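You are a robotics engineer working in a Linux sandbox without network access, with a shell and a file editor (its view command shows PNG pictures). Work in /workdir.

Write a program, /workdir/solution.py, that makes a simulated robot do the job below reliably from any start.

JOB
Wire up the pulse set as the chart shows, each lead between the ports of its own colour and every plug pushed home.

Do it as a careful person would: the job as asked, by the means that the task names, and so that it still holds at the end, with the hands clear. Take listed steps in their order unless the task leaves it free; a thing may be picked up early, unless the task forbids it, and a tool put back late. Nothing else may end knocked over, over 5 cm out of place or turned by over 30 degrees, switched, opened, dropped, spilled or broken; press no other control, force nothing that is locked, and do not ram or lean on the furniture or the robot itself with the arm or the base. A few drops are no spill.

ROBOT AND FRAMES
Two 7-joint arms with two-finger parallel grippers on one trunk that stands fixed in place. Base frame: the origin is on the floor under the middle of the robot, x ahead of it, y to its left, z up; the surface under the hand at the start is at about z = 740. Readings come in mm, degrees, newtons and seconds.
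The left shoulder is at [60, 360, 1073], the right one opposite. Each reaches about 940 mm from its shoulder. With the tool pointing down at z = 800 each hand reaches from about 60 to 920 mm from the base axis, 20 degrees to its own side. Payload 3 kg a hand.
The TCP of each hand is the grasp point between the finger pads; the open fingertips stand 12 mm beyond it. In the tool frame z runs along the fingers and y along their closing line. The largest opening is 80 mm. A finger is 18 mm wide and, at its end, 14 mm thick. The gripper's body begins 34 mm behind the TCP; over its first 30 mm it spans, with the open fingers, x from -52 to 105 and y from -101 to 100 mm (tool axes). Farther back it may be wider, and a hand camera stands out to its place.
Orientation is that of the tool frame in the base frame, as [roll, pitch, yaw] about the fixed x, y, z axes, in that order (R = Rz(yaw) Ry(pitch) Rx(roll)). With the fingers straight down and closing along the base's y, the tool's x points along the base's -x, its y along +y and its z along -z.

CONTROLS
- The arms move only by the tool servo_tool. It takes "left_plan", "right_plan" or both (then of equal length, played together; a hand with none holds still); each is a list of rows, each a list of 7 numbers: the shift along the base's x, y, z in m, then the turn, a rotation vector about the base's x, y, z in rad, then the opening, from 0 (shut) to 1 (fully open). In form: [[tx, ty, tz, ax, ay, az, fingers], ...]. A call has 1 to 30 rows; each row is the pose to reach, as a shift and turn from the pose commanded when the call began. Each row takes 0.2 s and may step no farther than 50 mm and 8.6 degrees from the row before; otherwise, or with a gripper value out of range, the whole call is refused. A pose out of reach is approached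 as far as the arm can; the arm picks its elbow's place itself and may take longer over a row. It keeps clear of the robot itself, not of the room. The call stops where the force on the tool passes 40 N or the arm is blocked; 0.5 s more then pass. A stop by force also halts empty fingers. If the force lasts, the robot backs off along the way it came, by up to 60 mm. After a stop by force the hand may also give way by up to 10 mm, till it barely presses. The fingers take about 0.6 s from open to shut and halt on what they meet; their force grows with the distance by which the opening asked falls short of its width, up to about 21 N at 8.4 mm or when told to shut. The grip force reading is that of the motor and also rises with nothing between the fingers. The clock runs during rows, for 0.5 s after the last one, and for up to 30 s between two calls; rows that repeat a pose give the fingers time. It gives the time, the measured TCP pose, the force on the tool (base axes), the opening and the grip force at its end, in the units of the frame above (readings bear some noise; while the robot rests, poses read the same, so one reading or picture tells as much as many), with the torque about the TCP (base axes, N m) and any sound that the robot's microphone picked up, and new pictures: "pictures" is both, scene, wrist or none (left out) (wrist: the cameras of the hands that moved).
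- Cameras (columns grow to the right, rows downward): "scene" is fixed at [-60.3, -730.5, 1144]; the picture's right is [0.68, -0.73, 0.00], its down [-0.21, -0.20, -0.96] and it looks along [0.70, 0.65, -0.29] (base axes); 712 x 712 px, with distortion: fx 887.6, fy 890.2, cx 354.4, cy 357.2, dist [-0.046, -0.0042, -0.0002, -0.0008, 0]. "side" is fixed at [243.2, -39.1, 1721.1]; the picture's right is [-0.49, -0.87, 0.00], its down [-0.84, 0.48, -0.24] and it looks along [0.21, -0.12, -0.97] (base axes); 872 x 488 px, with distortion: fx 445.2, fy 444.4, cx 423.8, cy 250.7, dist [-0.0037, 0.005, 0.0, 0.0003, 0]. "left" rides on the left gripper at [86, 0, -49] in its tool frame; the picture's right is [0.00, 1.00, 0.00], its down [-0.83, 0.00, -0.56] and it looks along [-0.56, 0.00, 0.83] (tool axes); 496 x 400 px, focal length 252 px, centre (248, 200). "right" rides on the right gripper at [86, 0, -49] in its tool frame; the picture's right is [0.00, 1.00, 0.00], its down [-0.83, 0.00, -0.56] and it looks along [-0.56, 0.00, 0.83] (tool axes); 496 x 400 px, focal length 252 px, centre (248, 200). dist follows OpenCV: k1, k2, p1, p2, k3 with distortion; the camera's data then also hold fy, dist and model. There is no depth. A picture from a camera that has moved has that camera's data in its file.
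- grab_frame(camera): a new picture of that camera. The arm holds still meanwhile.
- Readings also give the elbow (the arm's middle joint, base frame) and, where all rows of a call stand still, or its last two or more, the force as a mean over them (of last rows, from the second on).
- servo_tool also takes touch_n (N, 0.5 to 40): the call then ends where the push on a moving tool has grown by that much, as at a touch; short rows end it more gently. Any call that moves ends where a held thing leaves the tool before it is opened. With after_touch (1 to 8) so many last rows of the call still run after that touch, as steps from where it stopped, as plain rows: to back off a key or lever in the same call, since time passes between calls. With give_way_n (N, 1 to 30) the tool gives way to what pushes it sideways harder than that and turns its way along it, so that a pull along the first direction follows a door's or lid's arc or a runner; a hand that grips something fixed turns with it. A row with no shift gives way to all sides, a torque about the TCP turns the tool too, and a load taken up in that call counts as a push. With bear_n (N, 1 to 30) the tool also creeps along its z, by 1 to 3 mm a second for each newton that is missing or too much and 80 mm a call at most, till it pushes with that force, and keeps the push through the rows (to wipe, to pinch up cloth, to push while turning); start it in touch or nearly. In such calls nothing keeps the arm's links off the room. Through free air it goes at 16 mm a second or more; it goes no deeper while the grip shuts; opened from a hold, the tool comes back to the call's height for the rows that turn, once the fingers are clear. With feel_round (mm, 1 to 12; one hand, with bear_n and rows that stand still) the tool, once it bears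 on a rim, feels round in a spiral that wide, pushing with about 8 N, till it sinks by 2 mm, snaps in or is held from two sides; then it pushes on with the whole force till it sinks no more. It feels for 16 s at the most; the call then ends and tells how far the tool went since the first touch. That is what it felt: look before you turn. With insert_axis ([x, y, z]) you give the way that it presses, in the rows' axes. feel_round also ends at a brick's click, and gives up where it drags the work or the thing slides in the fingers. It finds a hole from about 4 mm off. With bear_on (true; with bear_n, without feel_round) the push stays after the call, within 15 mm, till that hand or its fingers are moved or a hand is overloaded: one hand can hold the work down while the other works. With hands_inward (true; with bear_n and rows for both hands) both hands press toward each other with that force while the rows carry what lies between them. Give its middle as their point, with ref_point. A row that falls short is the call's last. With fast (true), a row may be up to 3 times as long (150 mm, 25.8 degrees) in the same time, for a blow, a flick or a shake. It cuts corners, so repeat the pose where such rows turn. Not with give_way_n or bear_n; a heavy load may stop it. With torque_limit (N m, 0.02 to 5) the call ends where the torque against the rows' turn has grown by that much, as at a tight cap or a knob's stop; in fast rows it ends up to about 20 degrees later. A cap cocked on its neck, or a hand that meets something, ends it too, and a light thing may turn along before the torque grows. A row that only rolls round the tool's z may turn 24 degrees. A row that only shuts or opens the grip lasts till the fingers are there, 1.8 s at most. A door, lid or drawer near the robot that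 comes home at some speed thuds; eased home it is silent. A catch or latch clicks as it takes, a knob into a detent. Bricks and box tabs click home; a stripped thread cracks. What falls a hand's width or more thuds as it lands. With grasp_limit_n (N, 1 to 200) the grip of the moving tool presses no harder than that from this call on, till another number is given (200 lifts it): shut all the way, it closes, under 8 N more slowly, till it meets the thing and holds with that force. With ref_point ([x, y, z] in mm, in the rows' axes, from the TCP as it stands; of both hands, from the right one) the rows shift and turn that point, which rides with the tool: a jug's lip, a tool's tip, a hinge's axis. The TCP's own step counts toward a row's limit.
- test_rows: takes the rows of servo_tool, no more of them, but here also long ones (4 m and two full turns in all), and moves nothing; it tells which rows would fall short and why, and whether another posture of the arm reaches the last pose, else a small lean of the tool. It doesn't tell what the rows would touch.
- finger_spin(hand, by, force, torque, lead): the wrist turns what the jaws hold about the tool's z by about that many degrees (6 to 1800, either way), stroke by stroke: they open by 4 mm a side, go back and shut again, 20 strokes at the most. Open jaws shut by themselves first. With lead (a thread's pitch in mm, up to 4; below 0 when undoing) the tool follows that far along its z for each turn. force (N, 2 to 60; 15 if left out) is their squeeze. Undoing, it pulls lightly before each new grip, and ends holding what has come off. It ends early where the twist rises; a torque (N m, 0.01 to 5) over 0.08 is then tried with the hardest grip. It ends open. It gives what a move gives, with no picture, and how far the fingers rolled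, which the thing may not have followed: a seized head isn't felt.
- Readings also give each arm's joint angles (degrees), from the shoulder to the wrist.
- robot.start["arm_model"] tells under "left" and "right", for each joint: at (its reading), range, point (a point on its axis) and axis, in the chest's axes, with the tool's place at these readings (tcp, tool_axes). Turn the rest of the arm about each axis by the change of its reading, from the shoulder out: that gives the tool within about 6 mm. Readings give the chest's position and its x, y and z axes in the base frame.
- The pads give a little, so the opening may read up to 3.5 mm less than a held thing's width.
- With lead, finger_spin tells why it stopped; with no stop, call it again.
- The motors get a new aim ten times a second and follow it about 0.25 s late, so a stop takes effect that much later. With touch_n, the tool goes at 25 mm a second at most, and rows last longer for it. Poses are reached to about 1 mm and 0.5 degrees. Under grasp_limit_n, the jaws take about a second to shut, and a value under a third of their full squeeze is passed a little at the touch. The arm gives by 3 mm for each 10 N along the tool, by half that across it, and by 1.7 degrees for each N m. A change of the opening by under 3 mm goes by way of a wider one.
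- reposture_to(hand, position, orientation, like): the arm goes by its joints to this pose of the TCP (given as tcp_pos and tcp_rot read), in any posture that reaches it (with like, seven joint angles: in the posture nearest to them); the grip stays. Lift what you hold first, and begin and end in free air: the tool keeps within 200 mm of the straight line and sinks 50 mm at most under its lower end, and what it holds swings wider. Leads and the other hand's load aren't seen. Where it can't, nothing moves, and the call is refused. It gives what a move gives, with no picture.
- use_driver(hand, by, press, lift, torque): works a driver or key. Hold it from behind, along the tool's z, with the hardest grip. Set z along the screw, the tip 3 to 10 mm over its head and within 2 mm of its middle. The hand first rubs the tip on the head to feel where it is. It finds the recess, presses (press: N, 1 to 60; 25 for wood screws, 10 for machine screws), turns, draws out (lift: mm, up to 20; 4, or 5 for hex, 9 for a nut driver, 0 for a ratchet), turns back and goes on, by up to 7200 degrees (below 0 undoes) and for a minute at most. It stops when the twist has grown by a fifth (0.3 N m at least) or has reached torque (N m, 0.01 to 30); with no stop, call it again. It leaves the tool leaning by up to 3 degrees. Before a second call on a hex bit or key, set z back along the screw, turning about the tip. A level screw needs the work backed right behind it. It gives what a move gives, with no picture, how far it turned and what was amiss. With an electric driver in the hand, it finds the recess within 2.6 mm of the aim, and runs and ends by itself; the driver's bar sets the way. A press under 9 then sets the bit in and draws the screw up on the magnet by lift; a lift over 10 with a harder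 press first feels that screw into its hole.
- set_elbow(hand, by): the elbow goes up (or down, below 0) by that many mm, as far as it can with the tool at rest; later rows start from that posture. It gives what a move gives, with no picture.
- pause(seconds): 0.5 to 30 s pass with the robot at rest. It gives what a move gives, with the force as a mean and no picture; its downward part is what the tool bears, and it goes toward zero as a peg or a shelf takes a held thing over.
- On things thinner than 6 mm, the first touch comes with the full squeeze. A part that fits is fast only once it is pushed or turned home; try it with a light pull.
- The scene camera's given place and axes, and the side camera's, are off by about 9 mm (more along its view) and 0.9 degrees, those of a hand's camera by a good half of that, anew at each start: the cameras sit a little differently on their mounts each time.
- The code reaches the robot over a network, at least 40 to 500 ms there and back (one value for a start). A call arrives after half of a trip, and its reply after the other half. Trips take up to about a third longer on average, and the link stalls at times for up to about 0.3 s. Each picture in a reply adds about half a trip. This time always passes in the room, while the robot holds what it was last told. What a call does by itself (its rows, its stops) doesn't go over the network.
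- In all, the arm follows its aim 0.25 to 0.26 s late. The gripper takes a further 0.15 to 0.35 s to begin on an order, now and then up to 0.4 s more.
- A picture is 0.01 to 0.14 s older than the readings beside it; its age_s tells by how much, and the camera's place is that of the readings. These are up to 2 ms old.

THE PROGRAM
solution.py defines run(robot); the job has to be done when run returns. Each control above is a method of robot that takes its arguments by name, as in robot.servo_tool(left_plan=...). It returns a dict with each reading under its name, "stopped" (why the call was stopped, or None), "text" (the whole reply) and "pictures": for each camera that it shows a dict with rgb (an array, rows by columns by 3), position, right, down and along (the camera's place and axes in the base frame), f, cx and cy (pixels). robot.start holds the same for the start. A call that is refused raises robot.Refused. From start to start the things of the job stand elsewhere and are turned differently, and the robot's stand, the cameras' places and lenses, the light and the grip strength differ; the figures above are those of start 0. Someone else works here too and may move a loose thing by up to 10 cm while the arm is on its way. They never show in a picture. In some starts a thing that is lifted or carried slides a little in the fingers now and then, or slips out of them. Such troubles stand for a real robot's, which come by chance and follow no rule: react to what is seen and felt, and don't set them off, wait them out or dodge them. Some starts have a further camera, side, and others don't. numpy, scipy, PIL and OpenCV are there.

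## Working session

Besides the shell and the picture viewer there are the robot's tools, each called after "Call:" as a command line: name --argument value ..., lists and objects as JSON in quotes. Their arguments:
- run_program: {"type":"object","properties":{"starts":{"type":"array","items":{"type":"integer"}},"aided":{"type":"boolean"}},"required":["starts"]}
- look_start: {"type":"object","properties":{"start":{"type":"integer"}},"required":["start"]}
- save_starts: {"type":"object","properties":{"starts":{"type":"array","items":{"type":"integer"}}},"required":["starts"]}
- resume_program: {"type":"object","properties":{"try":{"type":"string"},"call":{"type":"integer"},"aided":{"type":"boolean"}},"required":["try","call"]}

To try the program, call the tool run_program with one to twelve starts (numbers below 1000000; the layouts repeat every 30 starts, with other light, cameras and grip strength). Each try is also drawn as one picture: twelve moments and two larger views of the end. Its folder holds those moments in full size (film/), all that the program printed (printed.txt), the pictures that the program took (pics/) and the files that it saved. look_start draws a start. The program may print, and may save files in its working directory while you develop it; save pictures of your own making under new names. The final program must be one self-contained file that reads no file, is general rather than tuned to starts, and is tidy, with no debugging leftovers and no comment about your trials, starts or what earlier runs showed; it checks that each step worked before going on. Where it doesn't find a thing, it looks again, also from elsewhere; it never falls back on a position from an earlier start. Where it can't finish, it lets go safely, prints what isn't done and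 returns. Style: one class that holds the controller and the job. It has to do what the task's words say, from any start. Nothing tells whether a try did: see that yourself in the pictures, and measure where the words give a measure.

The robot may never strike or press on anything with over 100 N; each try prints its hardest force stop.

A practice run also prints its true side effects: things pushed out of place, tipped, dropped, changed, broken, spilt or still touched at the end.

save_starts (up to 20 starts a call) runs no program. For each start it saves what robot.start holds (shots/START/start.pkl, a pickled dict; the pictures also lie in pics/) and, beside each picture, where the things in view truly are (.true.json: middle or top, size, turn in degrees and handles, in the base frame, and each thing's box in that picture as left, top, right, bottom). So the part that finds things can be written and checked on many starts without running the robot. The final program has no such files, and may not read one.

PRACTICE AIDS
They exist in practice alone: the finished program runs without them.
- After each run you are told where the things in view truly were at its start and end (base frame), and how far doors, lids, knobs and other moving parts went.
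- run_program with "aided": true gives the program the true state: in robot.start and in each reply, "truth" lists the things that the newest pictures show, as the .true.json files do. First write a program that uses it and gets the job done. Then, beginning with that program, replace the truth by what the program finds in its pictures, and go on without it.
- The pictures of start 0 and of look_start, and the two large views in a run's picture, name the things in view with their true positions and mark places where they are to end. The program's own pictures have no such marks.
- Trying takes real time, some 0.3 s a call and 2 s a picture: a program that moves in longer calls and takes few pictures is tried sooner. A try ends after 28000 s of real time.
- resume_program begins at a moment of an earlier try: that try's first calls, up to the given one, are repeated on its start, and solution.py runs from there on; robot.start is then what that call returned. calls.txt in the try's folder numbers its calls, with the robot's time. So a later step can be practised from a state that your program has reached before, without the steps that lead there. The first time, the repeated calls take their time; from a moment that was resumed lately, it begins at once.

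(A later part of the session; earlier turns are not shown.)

```bash
cd /workdir && ls && ls dev runs && cat dev/v1.py
```

```text
dev
pics
runs
shots
solution.py
start0
dev:
base.py
geo.py
j1.py
lay.py
lay0.png
lay1.png
ld.py
logwrap.py
m.png
mont.py
ov.py
ov_scene0.png
ov_scene1.png
ov_side0.png
ov_side1.png
p1.py
p2.py
p3.py
t_cal.py
t_ring.py
t_ring2.py
v1.py
z.png
z.py
z2.py

runs:
003_start0
004_start0
005_start0
006_start0
006_start7
007_start0
007_start3
007_start4
007_start7
"""Wires up the pulse set: four leads, eight plugs, each pushed in till it clicks."""
from types import SimpleNamespace

import cv2
import numpy as np
from scipy import ndimage
from scipy.optimize import least_squares
from scipy.spatial.transform import Rotation

HANDS = {"left": 1, "right": -1}
COLOURS = ("black", "blue", "orange", "green")
CHANNEL = {"orange": 0, "green": 1, "blue": 2}
X, Y, UP = np.eye(3)

TABLE = 740.0
PORT_Z = TABLE + 26.0
RING = 9.05
DISC = 8.4
PORT_PITCH = 46.0
REST_Z = TABLE + 6.5
GRIP_Z = TABLE + 17.0
SAFE_Z = TABLE + 80.0
BODY = np.array([15.0, 6.5, 6.5])
PIN = {"black": 10.0, "blue": 14.0, "orange": 14.0, "green": 14.0}

FINGERS_DOWN = np.diag([-1.0, 1.0, -1.0])
CAMERA_PLACE = np.array([86.0, 0.0, -49.0])
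CAMERA_AXES = Rotation.from_matrix([[0, -0.8268, -0.5625], [1, 0, 0], [0, -0.5625, 0.8268]]).as_matrix()


def turn(yaw, pitch=0.0, roll=0.0):
    return Rotation.from_euler("xyz", [roll, pitch, yaw], degrees=True).as_matrix()


def upright(yaw, pitch=0.0):
    return turn(yaw, pitch) @ FINGERS_DOWN


def heading(yaw):
    return np.array([np.cos(np.radians(yaw)), np.sin(np.radians(yaw)), 0.0])


def wrap(angle):
    return (angle + 180.0) % 360.0 - 180.0


def unit(vector):
    return vector / np.linalg.norm(vector, axis=-1, keepdims=True)


def at_height(point, z):
    return np.array([point[0], point[1], z])


def make_view(reply, hand, mount):
    picture = reply["pictures"][hand]
    rgb = picture["rgb"].astype(np.float32) + 2.0
    tint = (rgb / rgb.mean(axis=2, keepdims=True))[::4, ::4].reshape(-1, 3)
    spread = np.ptp(tint, axis=1)
    rgb /= np.median(tint[spread <= max(0.4, np.percentile(spread, 20))], axis=0)
    view = SimpleNamespace(
        hand=hand, rgb=rgb, log=np.log(rgb), f=picture["f"],
        centre=np.array([picture["cx"], picture["cy"]]) - 0.5,
        pos=np.array(reply[hand + "_tcp_pos"]), rot=turn(*reply[hand + "_tcp_rot"][::-1]))
    return place_camera(view, mount)


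def place_camera(view, mount):
    view.eye = view.pos + view.rot @ (CAMERA_PLACE + mount[:3])
    view.axes = view.rot @ CAMERA_AXES @ Rotation.from_rotvec(mount[3:6], degrees=True).as_matrix()
    return view


def project(view, points):
    local = (points - view.eye) @ view.axes
    return local[..., :2] / np.maximum(local[..., 2:], 1.0) * view.f + view.centre


def rays(view, pixels):
    flat = (pixels - view.centre) / view.f
    return np.concatenate([flat, np.ones_like(flat[..., :1])], axis=-1) @ view.axes.T


def on_plane(view, pixels, point, normal):
    ray = rays(view, pixels)
    return view.eye + ray * ((point - view.eye) @ normal / (ray @ normal))[..., None]


def in_picture(view, pixels, margin=2):
    return np.all(np.abs(pixels - view.centre) < view.centre - margin, axis=-1)


def sample(image, pixels):
    if image.ndim == 3:
        return np.stack([sample(image[..., k], pixels) for k in range(3)], axis=-1)
    return ndimage.map_coordinates(image, [pixels[..., 1], pixels[..., 0]], order=1, mode="nearest")


def purity(log, colour):
    k = CHANNEL[colour]
    return log[..., k] - np.maximum(log[..., k - 1], log[..., k - 2])


def hue_of(log):
    strength, colour = max((np.percentile(purity(log, c), 30), c) for c in CHANNEL)
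    if strength > 0.22:
        return colour
    return "black" if np.ptp(log.mean(axis=0)) < 0.22 else None


def spokes(yaw, count):
    angle = np.linspace(0, 2 * np.pi, count, endpoint=False)[:, None]
    return np.cos(angle) * heading(yaw + 90) + np.sin(angle) * UP


def ring_candidates(view):
    white = cv2.GaussianBlur(view.log.min(axis=2), (0, 0), 0.6)
    grid = np.dstack(np.meshgrid(*map(np.arange, white.shape[::-1]))).astype(np.float32)
    slope = -unit(rays(view, grid))[..., 2]
    centres = on_plane(view, grid, PORT_Z * UP, UP)
    usable = (slope > 0.15) & (slope < 0.9) & (np.linalg.norm(centres - view.eye, axis=2) < 400)
    step = [(project(view, centres + axis) - grid).astype(np.float32) for axis in np.eye(3)]
    yaws = np.arange(-60, 61, 15)
    scores = []
    for yaw in yaws:
        ridge = []
        for spoke in spokes(yaw, 12).astype(np.float32):
            along = sum(s * k for s, k in zip(step, spoke))
            inner, line = (cv2.remap(white, grid + along * r, None, cv2.INTER_LINEAR,
                                     borderMode=cv2.BORDER_REPLICATE) for r in (6.5, 9.2))
            ridge.append(np.tanh(1.5 * (line - inner)))
        scores.append(np.mean(ridge, axis=0) - np.std(ridge, axis=0))
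    best = np.where(usable, np.max(scores, axis=0), -1)
    which = np.argmax(scores, axis=0)
    peaks = np.argwhere((best > 0.08) & (best == ndimage.maximum_filter(best, 11)))
    peaks = sorted(map(tuple, peaks), key=lambda p: -best[p])[:20]
    return [(centres[p], float(yaws[which[p]])) for p in peaks]


def ring_radii(view, pixels, centre, yaw):
    return np.linalg.norm(on_plane(view, pixels, centre, heading(yaw)) - centre, axis=1)


def fit_ring(view, centre, yaw, yaw_known=20.0, on_grey=None, hidden=None):
    white = view.rgb.min(axis=2)
    first = yaw
    for reach in (2.4, 1.6, 1.3):
        directions = spokes(yaw, 48)
        inner, outer = (sample(white, project(view, centre + directions * r)) for r in (6.0, 12.0))
        if on_grey is None:
            on_grey = np.median(outer / inner) > 1.3
        radius = DISC if on_grey else RING
        radii = radius + np.arange(-reach, reach + 0.01, 0.05)
        grid = project(view, centre + directions[:, None] * radii[:, None])
        shades = sample(white, grid)
        peak = ndimage.gaussian_filter1d(shades, 6, axis=1, order=int(on_grey), mode="nearest").argmax(axis=1)
        pixels = grid[np.arange(len(peak)), peak]
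        good = (peak > 2) & (peak < len(radii) - 3) & (shades.max(axis=1) > 1.2 * inner) & in_picture(view, pixels)
        if hidden is not None:
            good &= ~hidden(pixels)
        if good.sum() < 9:
            return None
        pixels = pixels[good]

        def misfit(q):
            return np.r_[ring_radii(view, pixels, at_height(q, PORT_Z), q[2]) - radius - q[3],
                         0.3 * (q[2] - first) / yaw_known, 1.5 * q[3]]

        fit = least_squares(misfit, [centre[0], centre[1], yaw, 0.0], loss="cauchy", f_scale=0.3)
        centre, yaw = at_height(fit.x, PORT_Z), fit.x[2]
    distance = np.linalg.norm(centre - view.eye)
    close = np.abs(fit.fun[:-2]) < 0.0028 * distance
    return SimpleNamespace(pos=centre, yaw=yaw, pixels=pixels[close], share=close.sum() / 48,
                           distance=distance, swell=fit.x[3], radius=radius, view=view)


def name_ring(view, ring):
    directions = spokes(ring.yaw, 24)
    collar, inner, outer = (sample(view.log, project(view, ring.pos + directions * r)) for r in (2.9, 6.0, 12.5))
    outer = outer[directions[:, 2] < 0.6]
    colour, around = hue_of(inner), hue_of(outer)
    collar, inner, outer = (np.median(log.min(axis=1)) for log in (collar, inner, outer))
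    if colour is None or collar < inner + (0.1 if ring.distance < 220 else -0.05):
        return None
    if around == "black" and outer > inner + 0.35:
        return colour, "controller"
    if around == colour and -0.8 < outer - inner < 0.25:
        return colour, "box"
    return None


def find_ports(view):
    found = {}
    for centre, yaw in ring_candidates(view):
        ring = fit_ring(view, centre, yaw)
        if ring and ring.share > 0.7 and abs(ring.swell) < 1.1:
            name = name_ring(view, ring)
            if name and name not in found:
                found[name] = ring
    return found


def fit_mount(sightings, mount):
    names = sorted({name for name, _ in sightings})
    first = [next([*r.pos[:2], r.yaw] for n, r in sightings if n == name) for name in names]

    def misfits(q):
        out = []
        for name, ring in sightings:
            x, y, yaw = q[6:].reshape(-1, 3)[names.index(name)]
            off = ring_radii(place_camera(ring.view, q), ring.pixels, np.array([x, y, PORT_Z]), yaw) - ring.radius
            out.append((off - 0.7 * off.mean()) * 150 / ring.distance)
        return out

    fit = least_squares(lambda q: np.concatenate([*misfits(q), q[:3] / 8, q[3:6] / 0.8]),
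                        np.r_[mount, np.ravel(first)], loss="soft_l1", f_scale=0.3)
    return fit.x[:6], max(np.sqrt(np.mean(m ** 2)) for m in misfits(fit.x))
```

```bash
cd /workdir && cat dev/j1.py dev/logwrap.py dev/ld.py dev/mont.py
```

```text
class PulseSet:
    def __init__(self, robot):
        self.robot = robot
        self.now = robot.start
        self.aim = {h: self.pose(h) for h in HANDS}
        self.opening = {h: 80.0 for h in HANDS}
        self.mount = {h: np.zeros(6) for h in HANDS}
        self.ports = {}

    def pose(self, hand):
        return np.array(self.now[hand + "_tcp_pos"]), turn(*self.now[hand + "_tcp_rot"][::-1])

    def move(self, hand, pos=None, rot=None, opening=None, step=30.0, rest=1, look=False, **options):
        if opening is not None:
            self.opening[hand] = opening
        from_pos, from_rot = self.aim[hand]
        pos = from_pos if pos is None else np.array(pos, float)
        rot = from_rot if rot is None else rot
        whole = np.r_[(pos - from_pos) / 1000, Rotation.from_matrix(rot @ from_rot.T).as_rotvec()]
        count = int(np.ceil(max(np.linalg.norm(pos - from_pos) / step, np.linalg.norm(whole[3:]) / 0.12, 1)))
        count = min(count, 30 - rest)
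        rows = [[*map(float, whole * min(k / count, 1)), self.opening[hand] / 80] for k in range(1, count + rest + 1)]
        self.now = self.robot.servo_tool(**{hand + "_plan": rows}, pictures="wrist" if look else "none", **options)
        self.aim[hand] = self.pose(hand) if self.now["stopped"] else (pos, rot)
        print("        err", (self.pose(hand)[0] - pos).round(1))
        return make_view(self.now, hand, self.mount[hand]) if look else None

    def look(self, hand, pos=None, rot=None, **kw):
        return self.move(hand, pos, rot, rest=2, look=True, **kw)

    def park(self, hand):
        self.move(hand, [420, HANDS[hand] * 480, 960], upright(0))

    def truth(self, name):
        return [t for t in self.now["truth"] if t["name"] == name]

    def plugs(self, colour):
        return [SimpleNamespace(pos=np.array(t["centre"]) - heading(t["yaw"] + 90) * (PIN[colour] / 2 - 6), yaw=wrap(t["yaw"] + 90))
                for t in self.truth(colour + " plug")]

    def calibrate(self, hand, name):
        port = self.ports[name]
        seen = []
        for dyaw, back, z in ((0, 80, 860), (-35, 25, 820), (0, 25, 820), (35, 25, 820)):
            yaw = port.yaw + dyaw
            seen += find_ports(self.look(hand, at_height(port.pos - back * heading(yaw), z), upright(yaw))).items()
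        seen = [(n, r) for n, r in seen if np.linalg.norm(r.pos - np.median([q.pos for m, q in seen if m == n], axis=0)) < 15]
        self.mount[hand], worst = fit_mount(seen, self.mount[hand])
        print("MOUNT", hand, self.mount[hand].round(2), worst, len(seen))

    def run(self):
        for hand in HANDS:
            self.park(hand)
        for hand, side in HANDS.items():
            for x, y in ((470, 280), (470, 90), (570, 90), (570, 280)):
                view = self.look(hand, [x, side * y, 890], upright(0, 8))
                for name, ring in find_ports(view).items():
                    if name not in self.ports or ring.distance < self.ports[name].distance:
                        self.ports[name] = ring
            print("PORTS", {n: (r.pos[:2].round(), round(r.yaw)) for n, r in self.ports.items()})
            self.calibrate(hand, min((n for n in self.ports if n[1] == "controller"), key=lambda n: -side * self.ports[n].pos[1]))
            self.park(hand)
        last = None
        for colour in ("green", "orange", "black", "blue"):
            hand = "left" if colour in ("black", "blue") else "right"
            if last and last != hand:
                self.park(last)
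            last = hand
            self.look(hand, [520, 150 * HANDS[hand], 890], upright(0, 8), opening=80)
            plugs = sorted(self.plugs(colour), key=lambda p: HANDS[hand] * p.pos[1])
            self.connect(hand, colour, plugs[0], "controller")
            self.look(hand, [520, 150 * HANDS[hand], 890], upright(0, 8), opening=80)
            self.connect(hand, colour, min(self.plugs(colour), key=lambda p: p.pos[2]), "box")
        self.look(hand, [520, 0, 1000], upright(0, 8), opening=80)

    def connect(self, hand, colour, plug, kind):
        print("CONNECT", colour, kind, plug)
        u = heading(plug.yaw)
        self.look(hand, at_height(plug.pos + 45 * u, SAFE_Z), upright(plug.yaw), opening=80)
        plug = min(self.plugs(colour), key=lambda p: np.linalg.norm(p.pos - plug.pos))
        self.look(hand, at_height(plug.pos, SAFE_Z), upright(plug.yaw), opening=24)
        plug = min(self.plugs(colour), key=lambda p: np.linalg.norm(p.pos - plug.pos))
        self.look(hand, at_height(plug.pos, GRIP_Z + 26), upright(plug.yaw))
        self.move(hand, at_height(plug.pos, GRIP_Z - 1), step=5, touch_n=4)
        self.move(hand, opening=0)
        self.look(hand)
        pos, rot = self.pose(hand)
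        tip = np.array([-((plug.pos - pos) @ heading(plug.yaw) + 15 + PIN[colour]), 0, pos[2] - REST_Z])
        print("TIP", tip)
        self.look(hand, at_height(pos, SAFE_Z - 5))
        port = self.ports[colour, kind]
        view = self.look(hand, at_height(port.pos - 75 * heading(port.yaw), SAFE_Z - 5), upright(port.yaw), step=20)
        found = find_ports(view)
        if (colour, kind) not in found:
            print("PORT NOT SEEN")
        port = found.get((colour, kind), port)
        rot = upright(port.yaw)
        fix = np.zeros(3)
        for gap in (30, 18, 10, 4):
            u = heading(port.yaw)
            want = port.pos - gap * u - rot @ tip
            view = self.look(hand, want + fix, rot, step=8)
            ring = fit_ring(view, port.pos, port.yaw, 1.0, on_grey=kind == "controller") if gap > 5 else None
            if ring:
                print("        ring", (ring.pos - port.pos).round(2), round(ring.yaw - port.yaw, 2), ring.share, round(ring.swell, 2))
                if ring.share > 0.5:
                    port = ring
            fix += 0.8 * (want + rot @ tip - (view.pos + view.rot @ tip))
        print("GAP", ((view.pos + view.rot @ tip - port.pos) @ turn(port.yaw)).round(2))
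        base = port.pos - rot @ tip + fix
        box = "pulse controller" if kind == "controller" else dict(black="battery pack", blue="blue palm pad", orange="orange palm pad", green="tone speaker")[colour]

        def state(tag):
            p = min(self.plugs(colour), key=lambda p: np.linalg.norm(p.pos - self.pose(hand)[0]))
            for t in self.truth(box):
                depth = (p.pos - t["centre"]) @ heading(t["yaw"] + 90) + t["size"][1] / 2 + 15
                print("STATE", tag, "short of home %.1f" % -depth, t["centre"], t["yaw"] + 90, "in hand", ((p.pos - self.pose(hand)[0]) @ turn(port.yaw)).round(1), "SNAP" * ("snap" in self.now["text"]))
        state("before")
        self.look(hand, base + 5 * u, step=2)
        state("entered")
        for k, (over, down) in enumerate(((3, 0), (6, 1.2), (9, 2.4), (12, 3.5))):
            self.look(hand, base + (PIN[colour] + over) * u - down * UP, step=3)
            state("push%d" % k)
            if "snap" in self.now["text"]:
                break
        print("RESULT", colour, kind, k if "snap" in self.now["text"] else "FAIL")
        self.look(hand, base + (PIN[colour] - 3) * u, step=2)
        state("pulled")
        self.move(hand, opening=22)
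        self.look(hand, at_height(self.aim[hand][0], SAFE_Z))
        state("left")


def run(robot):
    PulseSet(robot).run()


import pickle as _pickle
import traceback as _tb


class _Logged:
    def __init__(self, robot):
        self._r, self.start, self.Refused, self.log = robot, robot.start, robot.Refused, [("start", robot.start)]

    def __getattr__(self, name):
        def call(**kw):
            r = getattr(self._r, name)(**kw)
            tag = ">".join(f.name for f in _tb.extract_stack()[:-1] if f.name in vars(PulseSet))
            r["_kw"] = kw
            self.log.append((tag, r))
            for h in HANDS:
                if (h + "_plan" in kw or kw.get("hand") == h) and h + "_tcp_pos" in r:
                    opts = {k: v for k, v in kw.items() if not k.endswith("_plan") and v != "none"}
                    print("   #%d" % (len(self.log) - 1), ">".join(tag.split(">")[-3:]), r["time_s"], h[0], r[h + "_tcp_pos"], r[h + "_tcp_rot"], "F",
                          r.get(h + "_mean force", r[h + "_wrist_force"]), "o", r[h + "_opening"], opts or "")
            extra = [l[:200] for l in r["text"].split("\n") if not l.startswith(("time_s", "left_", "right_", "chest", "truth", "left joints", "right joints"))]
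            if extra:
                print("        !", extra)
            return r
        return call


_plain_run = run


def run(robot):
    logged = _Logged(robot)
    try:
        _plain_run(logged)
    finally:
        for _, r in logged.log:
            for p in (r.get("pictures") or {}).values():
                if "rgb" in p:
                    p["png"] = cv2.imencode(".png", p.pop("rgb"))[1]
        _pickle.dump(logged.log, open("log.pkl", "wb"))
        print("\n" + "." * 1600)
import pickle,cv2,glob
def load(run):
    L=pickle.load(open(f'/workdir/runs/{run}/log.pkl','rb'))
    for _,r in L:
        r.setdefault('pictures',{})
        for p in r['pictures'].values():
            if 'png' in p: p['rgb']=cv2.imdecode(p.pop('png'),1)
    return L
def runs(*pats):
    return [f.split('/')[-2] for p in pats for f in sorted(glob.glob(f'/workdir/runs/{p}/log.pkl'))]
import sys,cv2,numpy as np
from PIL import Image
def mont(ims,n,out,k=1.0,gamma=1.0,labels=None):
    o=[]
    H=max(i.shape[0] for i in ims); W=max(i.shape[1] for i in ims)
    for j,im in enumerate(ims):
        if im.ndim==2: im=np.dstack([im]*3)
        c=np.zeros((H,W,3),np.uint8); c[:im.shape[0],:im.shape[1]]=(255*(im[...,:3]/255.)**gamma).astype(np.uint8)
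        c=cv2.resize(c,None,fx=k,fy=k,interpolation=cv2.INTER_CUBIC if k>1 else cv2.INTER_AREA)
        if labels: cv2.putText(c,str(labels[j]),(4,16),0,.55,(255,255,0),1)
        o.append(c)
    while len(o)%n: o.append(o[0]*0)
    Image.fromarray(np.vstack([np.hstack(o[i:i+n]) for i in range(0,len(o),n)])).save(out)
if __name__=='__main__':
    fs=sys.argv[4:]
    mont([np.array(Image.open(f).convert('RGB')) for f in fs],int(sys.argv[2]),sys.argv[1],float(sys.argv[3]),labels=[f.split('/')[-1] for f in fs])
```

```bash
cd /workdir && for s in 4 7; do echo == $s; grep -E "^(STATE|GAP|TIP|CONNECT|RESULT|MOUNT|PORTS)|  ring " runs/007_start$s/printed.txt | cut -c1-170; done | head -150
```

```text
== 4
PORTS {('blue', 'box'): (array([552., 304.]), 0), ('black', 'controller'): (array([552.,  96.]), -3), ('black', 'box'): (array([531., 184.]), 12), ('blue', 'controller'):
MOUNT left [-1.17 -0.04  6.04 -0.6  -0.34 -0.02] 0.1983263698688694 14
PORTS {('blue', 'box'): (array([552., 304.]), 0), ('black', 'controller'): (array([552.,  96.]), -3), ('black', 'box'): (array([531., 184.]), 12), ('blue', 'controller'):
MOUNT right [  5.68   0.79 -10.01  -0.25  -0.4    0.39] 0.12497945363612709 15
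CONNECT green controller namespace(pos=array([390.00060917,  71.0348995 , 746.        ]), yaw=-2.0)
TIP [-27.86516142   0.           9.4       ]
        ring [0.23 3.55 0.  ] -0.29 1.0 0.04
        ring [0.32 0.13 0.  ] -0.22 1.0 0.06
        ring [-0.08 -0.03  0.  ] -0.14 0.9166666666666666 0.04
GAP [-5.14  0.83  0.05]
STATE before short of home 18.5 [602.0, 23.0, 765.0] -3.0 in hand [-0.8 -0.2 -9.4] 
STATE entered short of home 9.6 [602.0, 23.0, 765.0] -2.0 in hand [-1.1  0.5 -9.2] 
STATE push0 short of home 4.0 [607.0, 23.0, 765.0] 0.0 in hand [-0.6  0.2 -9.3] 
STATE push1 short of home 3.2 [608.0, 24.0, 765.0] 1.0 in hand [-0.2  0.3 -9.1] 
STATE push2 short of home 4.4 [610.0, 25.0, 765.0] 2.0 in hand [-1.   0.1 -9. ] 
STATE push3 short of home 2.4 [610.0, 25.0, 765.0] 2.0 in hand [-1.2  0.2 -8.8] 
RESULT green controller FAIL
STATE pulled short of home 3.4 [603.0, 23.0, 765.0] -3.0 in hand [-1.1  0.4 -9.3] 
STATE left short of home 3.4 [603.0, 23.0, 765.0] -3.0 in hand [ -1.5   1.7 -54.3] 
CONNECT green box namespace(pos=array([472.7076283 , -30.95630476, 746.        ]), yaw=73.0)
TIP [-28.41967804   0.          24.7       ]
GAP [-4.07 -0.05 -0.15]
STATE before short of home 78.4 [618.0, -136.0, 765.0] -4.0 in hand [-52.8  52.3 -39.6] 
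STATE entered short of home 38.3 [618.0, -136.0, 765.0] -4.0 in hand [-21.   83.1 -25. ] 
STATE push0 short of home 38.3 [618.0, -136.0, 765.0] -4.0 in hand [-32.9  82.8 -24.8] 
STATE push1 short of home 38.3 [618.0, -136.0, 765.0] -4.0 in hand [-36.2  82.8 -24.1] 
STATE push2 short of home 38.3 [618.0, -136.0, 765.0] -4.0 in hand [-39.1  83.4 -23. ] 
STATE push3 short of home 38.3 [618.0, -136.0, 765.0] -4.0 in hand [-42.8  82.6 -22.4] 
RESULT green box FAIL
STATE pulled short of home 38.3 [618.0, -136.0, 765.0] -4.0 in hand [-28.3  84.1 -25.1] 
STATE left short of home 38.3 [618.0, -136.0, 765.0] -4.0 in hand [-26.5  83.4 -52. ] 
CONNECT orange controller namespace(pos=array([472.00243595,   4.06975647, 746.        ]), yaw=-4.0)
TIP [-29.66098065   0.           8.6       ]
        ring [1.01 2.08 0.  ] 0.04 1.0 0.02
        ring [0.48 0.05 0.  ] 0.05 1.0 0.05
        ring [-0.21  0.1   0.  ] -0.05 0.8958333333333334 0.04
GAP [-3.84  0.02  0.  ]
STATE before short of home 17.9 [603.0, 23.0, 765.0] -3.0 in hand [ 1.  -0.1 -8.6] 
STATE entered short of home 9.9 [603.0, 23.0, 765.0] -3.0 in hand [ 0.5  0.1 -8.1] 
STATE push0 short of home 4.3 [608.0, 24.0, 765.0] -2.0 in hand [ 0.5  0.3 -8.2] 
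STATE push1 short of home 3.3 [609.0, 24.0, 765.0] -2.0 in hand [ 0.1  0.2 -8.3] 
STATE push2 short of home 0.3 [609.0, 24.0, 765.0] -2.0 in hand [ 0.9  0.3 -8.1] SNAP
RESULT orange controller 2
STATE pulled short of home 0.5 [602.0, 23.0, 765.0] -4.0 in hand [ 0.5  0.2 -8. ] 
STATE left short of home 0.5 [602.0, 23.0, 765.0] -4.0 in hand [  2.6  -0.9 -53. ] 
CONNECT orange box namespace(pos=array([ 445.00745385, -241.87813066,  746.        ]), yaw=-7.0)
TIP [-29.31644301   0.           8.9       ]
        ring [3.83 0.2  0.  ] -0.15 0.1875 0.08
        ring [ 0.15 -0.88  0.  ] 0.03 0.16666666666666666 -0.39
        ring [1.16 1.72 0.  ] 0.21 0.3125 0.25
GAP [-3.33 -0.4   0.5 ]
STATE before short of home 19.6 [654.0, -255.0, 770.0] -6.0 in hand [ 0.3  0.3 -8.4] 
STATE entered short of home 13.6 [655.0, -255.0, 770.0] -6.0 in hand [ 0.   0.  -8.5] 
STATE push0 short of home 14.2 [668.0, -258.0, 770.0] -8.0 in hand [-0.   0.3 -9.2] 
STATE push1 short of home 14.2 [670.0, -258.0, 770.0] -9.0 in hand [-0.1 -0.4 -8.8] 
STATE push2 short of home 14.3 [673.0, -259.0, 770.0] -9.0 in hand [-0.1 -0.2 -8.5] 
STATE push3 short of home 14.4 [676.0, -259.0, 770.0] -10.0 in hand [-0.1  0.1 -9.1] 
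RESULT orange box FAIL
STATE pulled short of home 28.6 [676.0, -259.0, 770.0] -10.0 in hand [ 0.1  0.4 -8.7] 
STATE left short of home 26.6 [676.0, -259.0, 770.0] -10.0 in hand [  2.7   2.2 -73.3] 
CONNECT black controller namespace(pos=array([453.99939083, 100.9651005 , 746.        ]), yaw=-2.0)
TIP [-26.65071428   0.          10.1       ]
        ring [ 0.31 -0.74  0.  ] -0.2 1.0 0.12
        ring [-0.27 -0.02  0.  ] -0.0 0.7916666666666666 0.1
        ring [0.14 0.05 0.  ] -0.25 0.6041666666666666 -0.08
GAP [-4.17 -0.31  0.29]
STATE before short of home 13.9 [602.0, 23.0, 765.0] -4.0 in hand [  1.9  -0.2 -10.3] 
STATE entered short of home 4.9 [603.0, 23.0, 765.0] -4.0 in hand [  2.7  -0.4 -10.2] 
STATE push0 short of home 3.4 [606.0, 22.0, 765.0] -6.0 in hand [  2.1  -0.3 -10. ] 
STATE push1 short of home 0.5 [606.0, 21.0, 765.0] -6.0 in hand [  2.1  -0.4 -10.1] SNAP
RESULT black controller 1
STATE pulled short of home 1.0 [603.0, 22.0, 765.0] -4.0 in hand [  2.6   0.4 -10.3] 
STATE left short of home 1.0 [603.0, 22.0, 765.0] -4.0 in hand [  3.5   0.9 -55.6] 
CONNECT black box namespace(pos=array([459.97437006, 194.22495105, 746.        ]), yaw=13.0)
TIP [-27.52170918   0.          11.4       ]
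        ring [-1.42  1.86  0.  ] -0.4 0.9166666666666666 0.07
        ring [-0.2  -0.06  0.  ] -0.02 0.8125 0.02
        ring [ 0.24 -0.05  0.  ] -0.26 0.5833333333333334 0.02
GAP [-3.82 -0.09  0.1 ]
STATE before short of home 13.6 [589.0, 196.0, 763.0] 10.0 in hand [  2.7  -0.5 -11.5] 
STATE entered short of home 6.4 [589.0, 196.0, 763.0] 10.0 in hand [  2.5   0.5 -11.5] 
STATE push0 short of home 3.4 [594.0, 198.0, 763.0] 10.0 in hand [  2.3  -0.2 -11.6] 
STATE push1 short of home 2.3 [595.0, 198.0, 763.0] 10.0 in hand [  2.7   0.4 -11.2] 
STATE push2 short of home 0.3 [596.0, 198.0, 763.0] 10.0 in hand [  2.5   0.2 -11.3] SNAP
RESULT black box 2
STATE pulled short of home 0.3 [588.0, 197.0, 763.0] 10.0 in hand [  3.    0.1 -11.4] 
STATE left short of home 0.3 [588.0, 197.0, 763.0] 10.0 in hand [  5.5   0.6 -55.3] 
CONNECT blue controller namespace(pos=array([509.05448142,  59.67443185, 746.        ]), yaw=19.0)
TIP [-31.20715505   0.           9.7       ]
        ring [-4.36  1.21  0.  ] -0.01 0.14583333333333334 -0.01
        ring [-2.82  0.78  0.  ] -0.12 0.20833333333333334 0.22
        ring [-1.43  0.8   0.  ] 0.12 0.20833333333333334 -0.21
GAP [-4.04 -0.21 -0.2 ]
STATE before short of home 20.2 [603.0, 22.0, 765.0] -4.0 in hand [ 1.5  0.1 -9.5] 
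STATE entered short of home 14.2 [603.0, 22.0, 765.0] -4.0 in hand [ 1.5  0.3 -8.8] 
STATE push0 short of home 13.6 [614.0, 22.0, 765.0] -6.0 in hand [ 1.8  0.3 -9.3] 
STATE push1 short of home 13.6 [617.0, 21.0, 765.0] -6.0 in hand [ 1.8 -0.1 -9.4] 
STATE push2 short of home 13.8 [620.0, 21.0, 765.0] -7.0 in hand [ 2.   0.5 -9.5] 
STATE push3 short of home 13.8 [623.0, 21.0, 765.0] -7.0 in hand [ 2.3  0.5 -9.3] 
RESULT blue controller FAIL
STATE pulled short of home 26.7 [623.0, 21.0, 765.0] -7.0 in hand [ 1.3 -0.5 -9.1] 
STATE left short of home 25.2 [623.0, 21.0, 765.0] -7.0 in hand [  3.1   3.4 -74.5] 
CONNECT blue box namespace(pos=array([420.04894348, 291.69098301, 746.        ]), yaw=18.0)
TIP [-31.68991599   0.          11.4       ]
        ring [-1.43 -1.78  0.  ] 0.01 1.0 0.07
        ring [-0.22 -0.13  0.  ] -0.04 1.0 0.06
        ring [0.67 0.27 0.  ] 0.19 0.7083333333333334 -0.01
GAP [-3.41  0.96 -0.13]
STATE before short of home 17.0 [615.0, 302.0, 770.0] 0.0 in hand [  2.5  -0.  -11.1] 
STATE entered short of home 10.0 [615.0, 302.0, 770.0] 0.0 in hand [  2.5   0.1 -11.2] 
STATE push0 short of home 4.0 [623.0, 302.0, 770.0] 0.0 in hand [  3.1   0.5 -11.2] 
STATE push1 short of home 3.0 [624.0, 302.0, 770.0] 0.0 in hand [  3.1  -0.3 -11.3] 
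STATE push2 short of home 2.0 [626.0, 302.0, 770.0] 1.0 in hand [  2.7  -0.1 -11.1] 
STATE push3 short of home -0.0 [626.0, 302.0, 770.0] 0.0 in hand [  2.5  -0.2 -10.9] SNAP
RESULT blue box 3
STATE pulled short of home 0.0 [613.0, 302.0, 770.0] 1.0 in hand [  2.9   0.1 -11.4] 
STATE left short of home -0.0 [613.0, 302.0, 770.0] 0.0 in hand [  4.6  -1.2 -55. ] 
== 7
PORTS {('blue', 'box'): (array([663., 201.]), 7), ('black', 'controller'): (array([658.,   5.]), 4), ('green', 'controller'): (array([ 664., -132.]), 4), ('black', 'box')
MOUNT left [ 5.46 -3.3   1.1  -0.66  0.3  -0.21] 0.21555327379696215 17
PORTS {('blue', 'box'): (array([663., 201.]), 7), ('black', 'controller'): (array([658.,   5.]), 4), ('green', 'controller'): (array([ 664., -132.]), 4), ('black', 'box')
MOUNT right [-6.5  -5.13  4.69  0.33  0.12  0.41] 0.18340221733741005 15
CONNECT green controller namespace(pos=array([ 602.00973193, -161.1391731 ,  746.        ]), yaw=8.0)
TIP [-28.38218992   0.           9.7       ]
        ring [-1.   -3.99  0.  ] -0.15 0.9791666666666666 0.06
        ring [-0.79 -0.02  0.  ] -0.04 0.8541666666666666 -0.0
        ring [0.39 0.16 0.  ] 0.05 0.7291666666666666 0.0
GAP [-3.5   0.   -0.25]
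STATE before short of home 17.8 [715.0, -64.0, 765.0] 3.0 in hand [-0.2 -0.4 -9.5] 
STATE entered short of home 10.7 [715.0, -64.0, 765.0] 3.0 in hand [-0.4 -0.  -9.5] 
STATE push0 short of home 3.2 [718.0, -64.0, 765.0] 5.0 in hand [-0.1  0.3 -9.4] 
STATE push1 short of home 2.3 [719.0, -63.0, 765.0] 5.0 in hand [-0.1  0.  -9.3] 
STATE push2 short of home 0.3 [719.0, -63.0, 765.0] 5.0 in hand [-0.9 -0.2 -9.2] SNAP
RESULT green controller 2
STATE pulled short of home -0.5 [714.0, -64.0, 765.0] 2.0 in hand [ 0.1  0.1 -9.2] 
STATE left short of home 0.5 [714.0, -64.0, 765.0] 2.0 in hand [ -0.3   1.3 -53.2] 
CONNECT green box namespace(pos=array([ 616.0038053 , -249.91284426,  746.        ]), yaw=-5.0)
TIP [-28.86171293   0.           9.2       ]
        ring [-6.43 -1.85  0.  ] -0.09 0.14583333333333334 -0.33
        ring [1.05 2.04 0.  ] 0.09 0.22916666666666666 -0.21
GAP [-4.2   0.24  0.15]
STATE before short of home 15.8 [731.0, -224.0, 765.0] 6.0 in hand [ 0.1 -0.4 -9.3] 
STATE entered short of home 13.9 [737.0, -223.0, 765.0] 5.0 in hand [-0.5 -0.3 -9. ] 
STATE push0 short of home 14.0 [750.0, -223.0, 765.0] 2.0 in hand [ 0.1 -0.2 -8.6] 
STATE push1 short of home 14.0 [752.0, -223.0, 765.0] 2.0 in hand [-0.4 -0.4 -9.6] 
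STATE push2 short of home 14.0 [755.0, -223.0, 765.0] 1.0 in hand [-0.1  0.4 -9.2] 
STATE push3 short of home 14.0 [758.0, -223.0, 765.0] 1.0 in hand [-0.3  0.  -8.5] 
RESULT green box FAIL
STATE pulled short of home 27.0 [758.0, -223.0, 765.0] 1.0 in hand [ 0.6 -0.5 -9.6] 
```

```bash
cd /workdir && sed -n '/CONNECT green box/,/CONNECT orange controller/p' runs/007_start7/printed.txt | cut -c1-220; head -30 runs/007_start7/calls.txt | cut -c1-200
```

```text
CONNECT green box namespace(pos=array([ 616.0038053 , -249.91284426,  746.        ]), yaw=-5.0)
   #42 connect>look>move 127.7 r [661.6, -255.0, 820.7] [-179.9, -0.1, 175.2] F [0.35, -0.35, -0.08] o 79.4 {'pictures': 'wrist'}
        err [ 0.8 -1.2  0.7]
   #43 connect>look>move 129.8 r [616.9, -250.5, 820.7] [-179.9, 0.0, 175.2] F [-0.47, 0.09, -0.09] o 24.2 {'pictures': 'wrist'}
        err [ 0.9 -0.6  0.7]
   #44 connect>look>move 131.4 r [617.3, -249.9, 783.9] [-179.9, 0.0, 175.2] F [0.14, 0.13, -0.35] o 24.2 {'pictures': 'wrist'}
        err [1.3 0.  0.9]
   #45 run>connect>move 133.6 r [616.1, -250.3, 755.7] [-179.9, 0.0, 175.2] F [-0.3, 0.4, -0.5] o 24.2 {'touch_n': 4}
        err [ 0.1 -0.4 -0.3]
   #46 run>connect>move 135.1 r [616.1, -250.4, 755.7] [-179.9, 0.0, 175.2] F [0.01, 0.03, 0.09] o 12.1 
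        err [ 0.1 -0.5 -0.3]
   #47 connect>look>move 136.4 r [616.1, -250.4, 755.7] [-179.9, 0.0, 175.2] F [-0.05, -0.21, 0.27] o 12.1 {'pictures': 'wrist'}
        err [ 0.1 -0.5 -0.3]
TIP [-28.86171293   0.           9.2       ]
   #48 connect>look>move 138.0 r [615.7, -252.4, 814.6] [-179.9, 0.0, 175.2] F [-0.28, -0.08, 0.0] o 12.1 {'pictures': 'wrist'}
        err [-0.4 -2.  -0.4]
   #49 connect>look>move 139.6 r [612.3, -231.7, 814.4] [-179.9, 0.1, -173.4] F [0.11, 0.21, 0.16] o 12.1 {'pictures': 'wrist'}
        err [-1.  -0.9 -0.6]
PORT NOT SEEN
   #50 connect>look>move 143.8 r [629.5, -229.4, 774.5] [-179.9, 0.1, -173.4] F [0.15, 0.31, -0.09] o 12.1 {'pictures': 'wrist'}
        err [ 0.2 -0.5 -0.7]
   #51 connect>look>move 145.4 r [641.0, -227.9, 775.3] [-179.9, 0.1, -173.4] F [-0.22, 0.16, -0.3] o 12.1 {'pictures': 'wrist'}
        err [-0.1 -0.8 -0.4]
        ring [-6.43 -1.85  0.  ] -0.09 0.14583333333333334 -0.33
   #52 connect>look>move 147.1 r [649.7, -226.3, 775.1] [-179.9, 0.1, -173.4] F [0.18, -0.1, -0.2] o 12.1 {'pictures': 'wrist'}
        err [ 0.5 -0.4 -0.5]
        ring [1.05 2.04 0.  ] 0.09 0.22916666666666666 -0.21
   #53 connect>look>move 148.5 r [654.9, -225.7, 775.3] [-179.9, 0.1, -173.4] F [0.19, -0.12, 0.06] o 12.1 {'pictures': 'wrist'}
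        err [ 0.2 -0.2 -0.3]
GAP [-4.2   0.24  0.15]
STATE before short of home 15.8 [731.0, -224.0, 765.0] 6.0 in hand [ 0.1 -0.4 -9.3] 
   #54 connect>look>move 150.7 r [663.5, -224.8, 775.0] [-179.9, 0.0, -173.4] F [-2.79, -0.66, -0.12] o 12.1 {'pictures': 'wrist'}
        err [-0.3 -0.2 -0.5]
STATE entered short of home 13.9 [737.0, -223.0, 765.0] 5.0 in hand [-0.5 -0.3 -9. ] 
   #55 connect>look>move 152.7 r [675.9, -222.9, 775.6] [-179.9, 0.0, -173.4] F [-2.58, 0.02, 0.22] o 12.1 {'pictures': 'wrist'}
        err [0.2 0.3 0.1]
STATE push0 short of home 14.0 [750.0, -223.0, 765.0] 2.0 in hand [ 0.1 -0.2 -8.6] 
   #56 connect>look>move 154.3 r [678.4, -222.7, 774.6] [-179.9, 0.1, -173.4] F [-2.81, 0.06, 0.58] o 12.1 {'pictures': 'wrist'}
        err [-0.3  0.2  0.3]
STATE push1 short of home 14.0 [752.0, -223.0, 765.0] 2.0 in hand [-0.4 -0.4 -9.6] 
   #57 connect>look>move 155.9 r [681.2, -222.5, 773.2] [-179.9, 0.0, -173.4] F [-2.57, -0.04, 0.56] o 12.1 {'pictures': 'wrist'}
        err [-0.5  0.   0.1]
STATE push2 short of home 14.0 [755.0, -223.0, 765.0] 1.0 in hand [-0.1  0.4 -9.2] 
   #58 connect>look>move 157.6 r [684.3, -223.1, 771.5] [-179.9, 0.1, -173.4] F [-2.22, -0.04, 0.48] o 12.1 {'pictures': 'wrist'}
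        err [-0.4 -0.9 -0.5]
STATE push3 short of home 14.0 [758.0, -223.0, 765.0] 1.0 in hand [-0.3  0.  -8.5] 
RESULT green box FAIL
   #59 connect>look>move 160.4 r [670.4, -223.7, 775.6] [-179.9, 0.1, -173.4] F [0.03, -0.12, -0.18] o 12.1 {'pictures': 'wrist'}
        err [0.6 0.2 0.1]
STATE pulled short of home 27.0 [758.0, -223.0, 765.0] 1.0 in hand [ 0.6 -0.5 -9.6] 
   #60 run>connect>move 162.0 r [670.4, -223.7, 775.5] [-179.9, 0.1, -173.4] F [0.1, -0.09, 0.21] o 22.2 
        err [ 0.6  0.2 -0. ]
   #61 connect>look>move 163.5 r [670.5, -224.4, 819.5] [-179.9, 0.1, -173.4] F [-0.33, 0.05, 0.44] o 22.2 {'pictures': 'wrist'}
        err [ 0.7 -0.5 -0.5]
STATE left short of home 25.9 [758.0, -223.0, 765.0] 1.0 in hand [  2.1   5.  -73.5] 
   #62 run>look>move 166.1 r [520.1, -151.0, 891.0] [179.9, -8.0, -180.0] F [-0.45, 0.11, 0.02] o 80.3 {'pictures': 'wrist'}
        err [ 0.1 -1.   1. ]
CONNECT orange controller namespace(pos=array([611.00137047, -89.94766404, 746.        ]), yaw=-3.0)
1 3.7 s servo_tool
2 6.2 s servo_tool
3 8.8 s servo_tool
4 13.1 s servo_tool
5 16.7 s servo_tool
6 21.1 s servo_tool
7 26.1 s servo_tool
8 30.4 s servo_tool
9 34.7 s servo_tool
10 39.1 s servo_tool
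11 46.2 s servo_tool
12 48.9 s servo_tool
13 53.1 s servo_tool
14 57.1 s servo_tool
15 61.4 s servo_tool
16 65.4 s servo_tool
17 69.4 s servo_tool
18 73.5 s servo_tool
19 77.7 s servo_tool
20 83.8 s servo_tool
21 87.3 s servo_tool
22 89.5 s servo_tool
23 91.1 s servo_tool
24 92.7 s servo_tool
25 94.9 s servo_tool
26 96.4 s servo_tool
27 97.7 s servo_tool
28 99.3 s servo_tool
29 101.0 s servo_tool
30 105.0 s servo_tool
```

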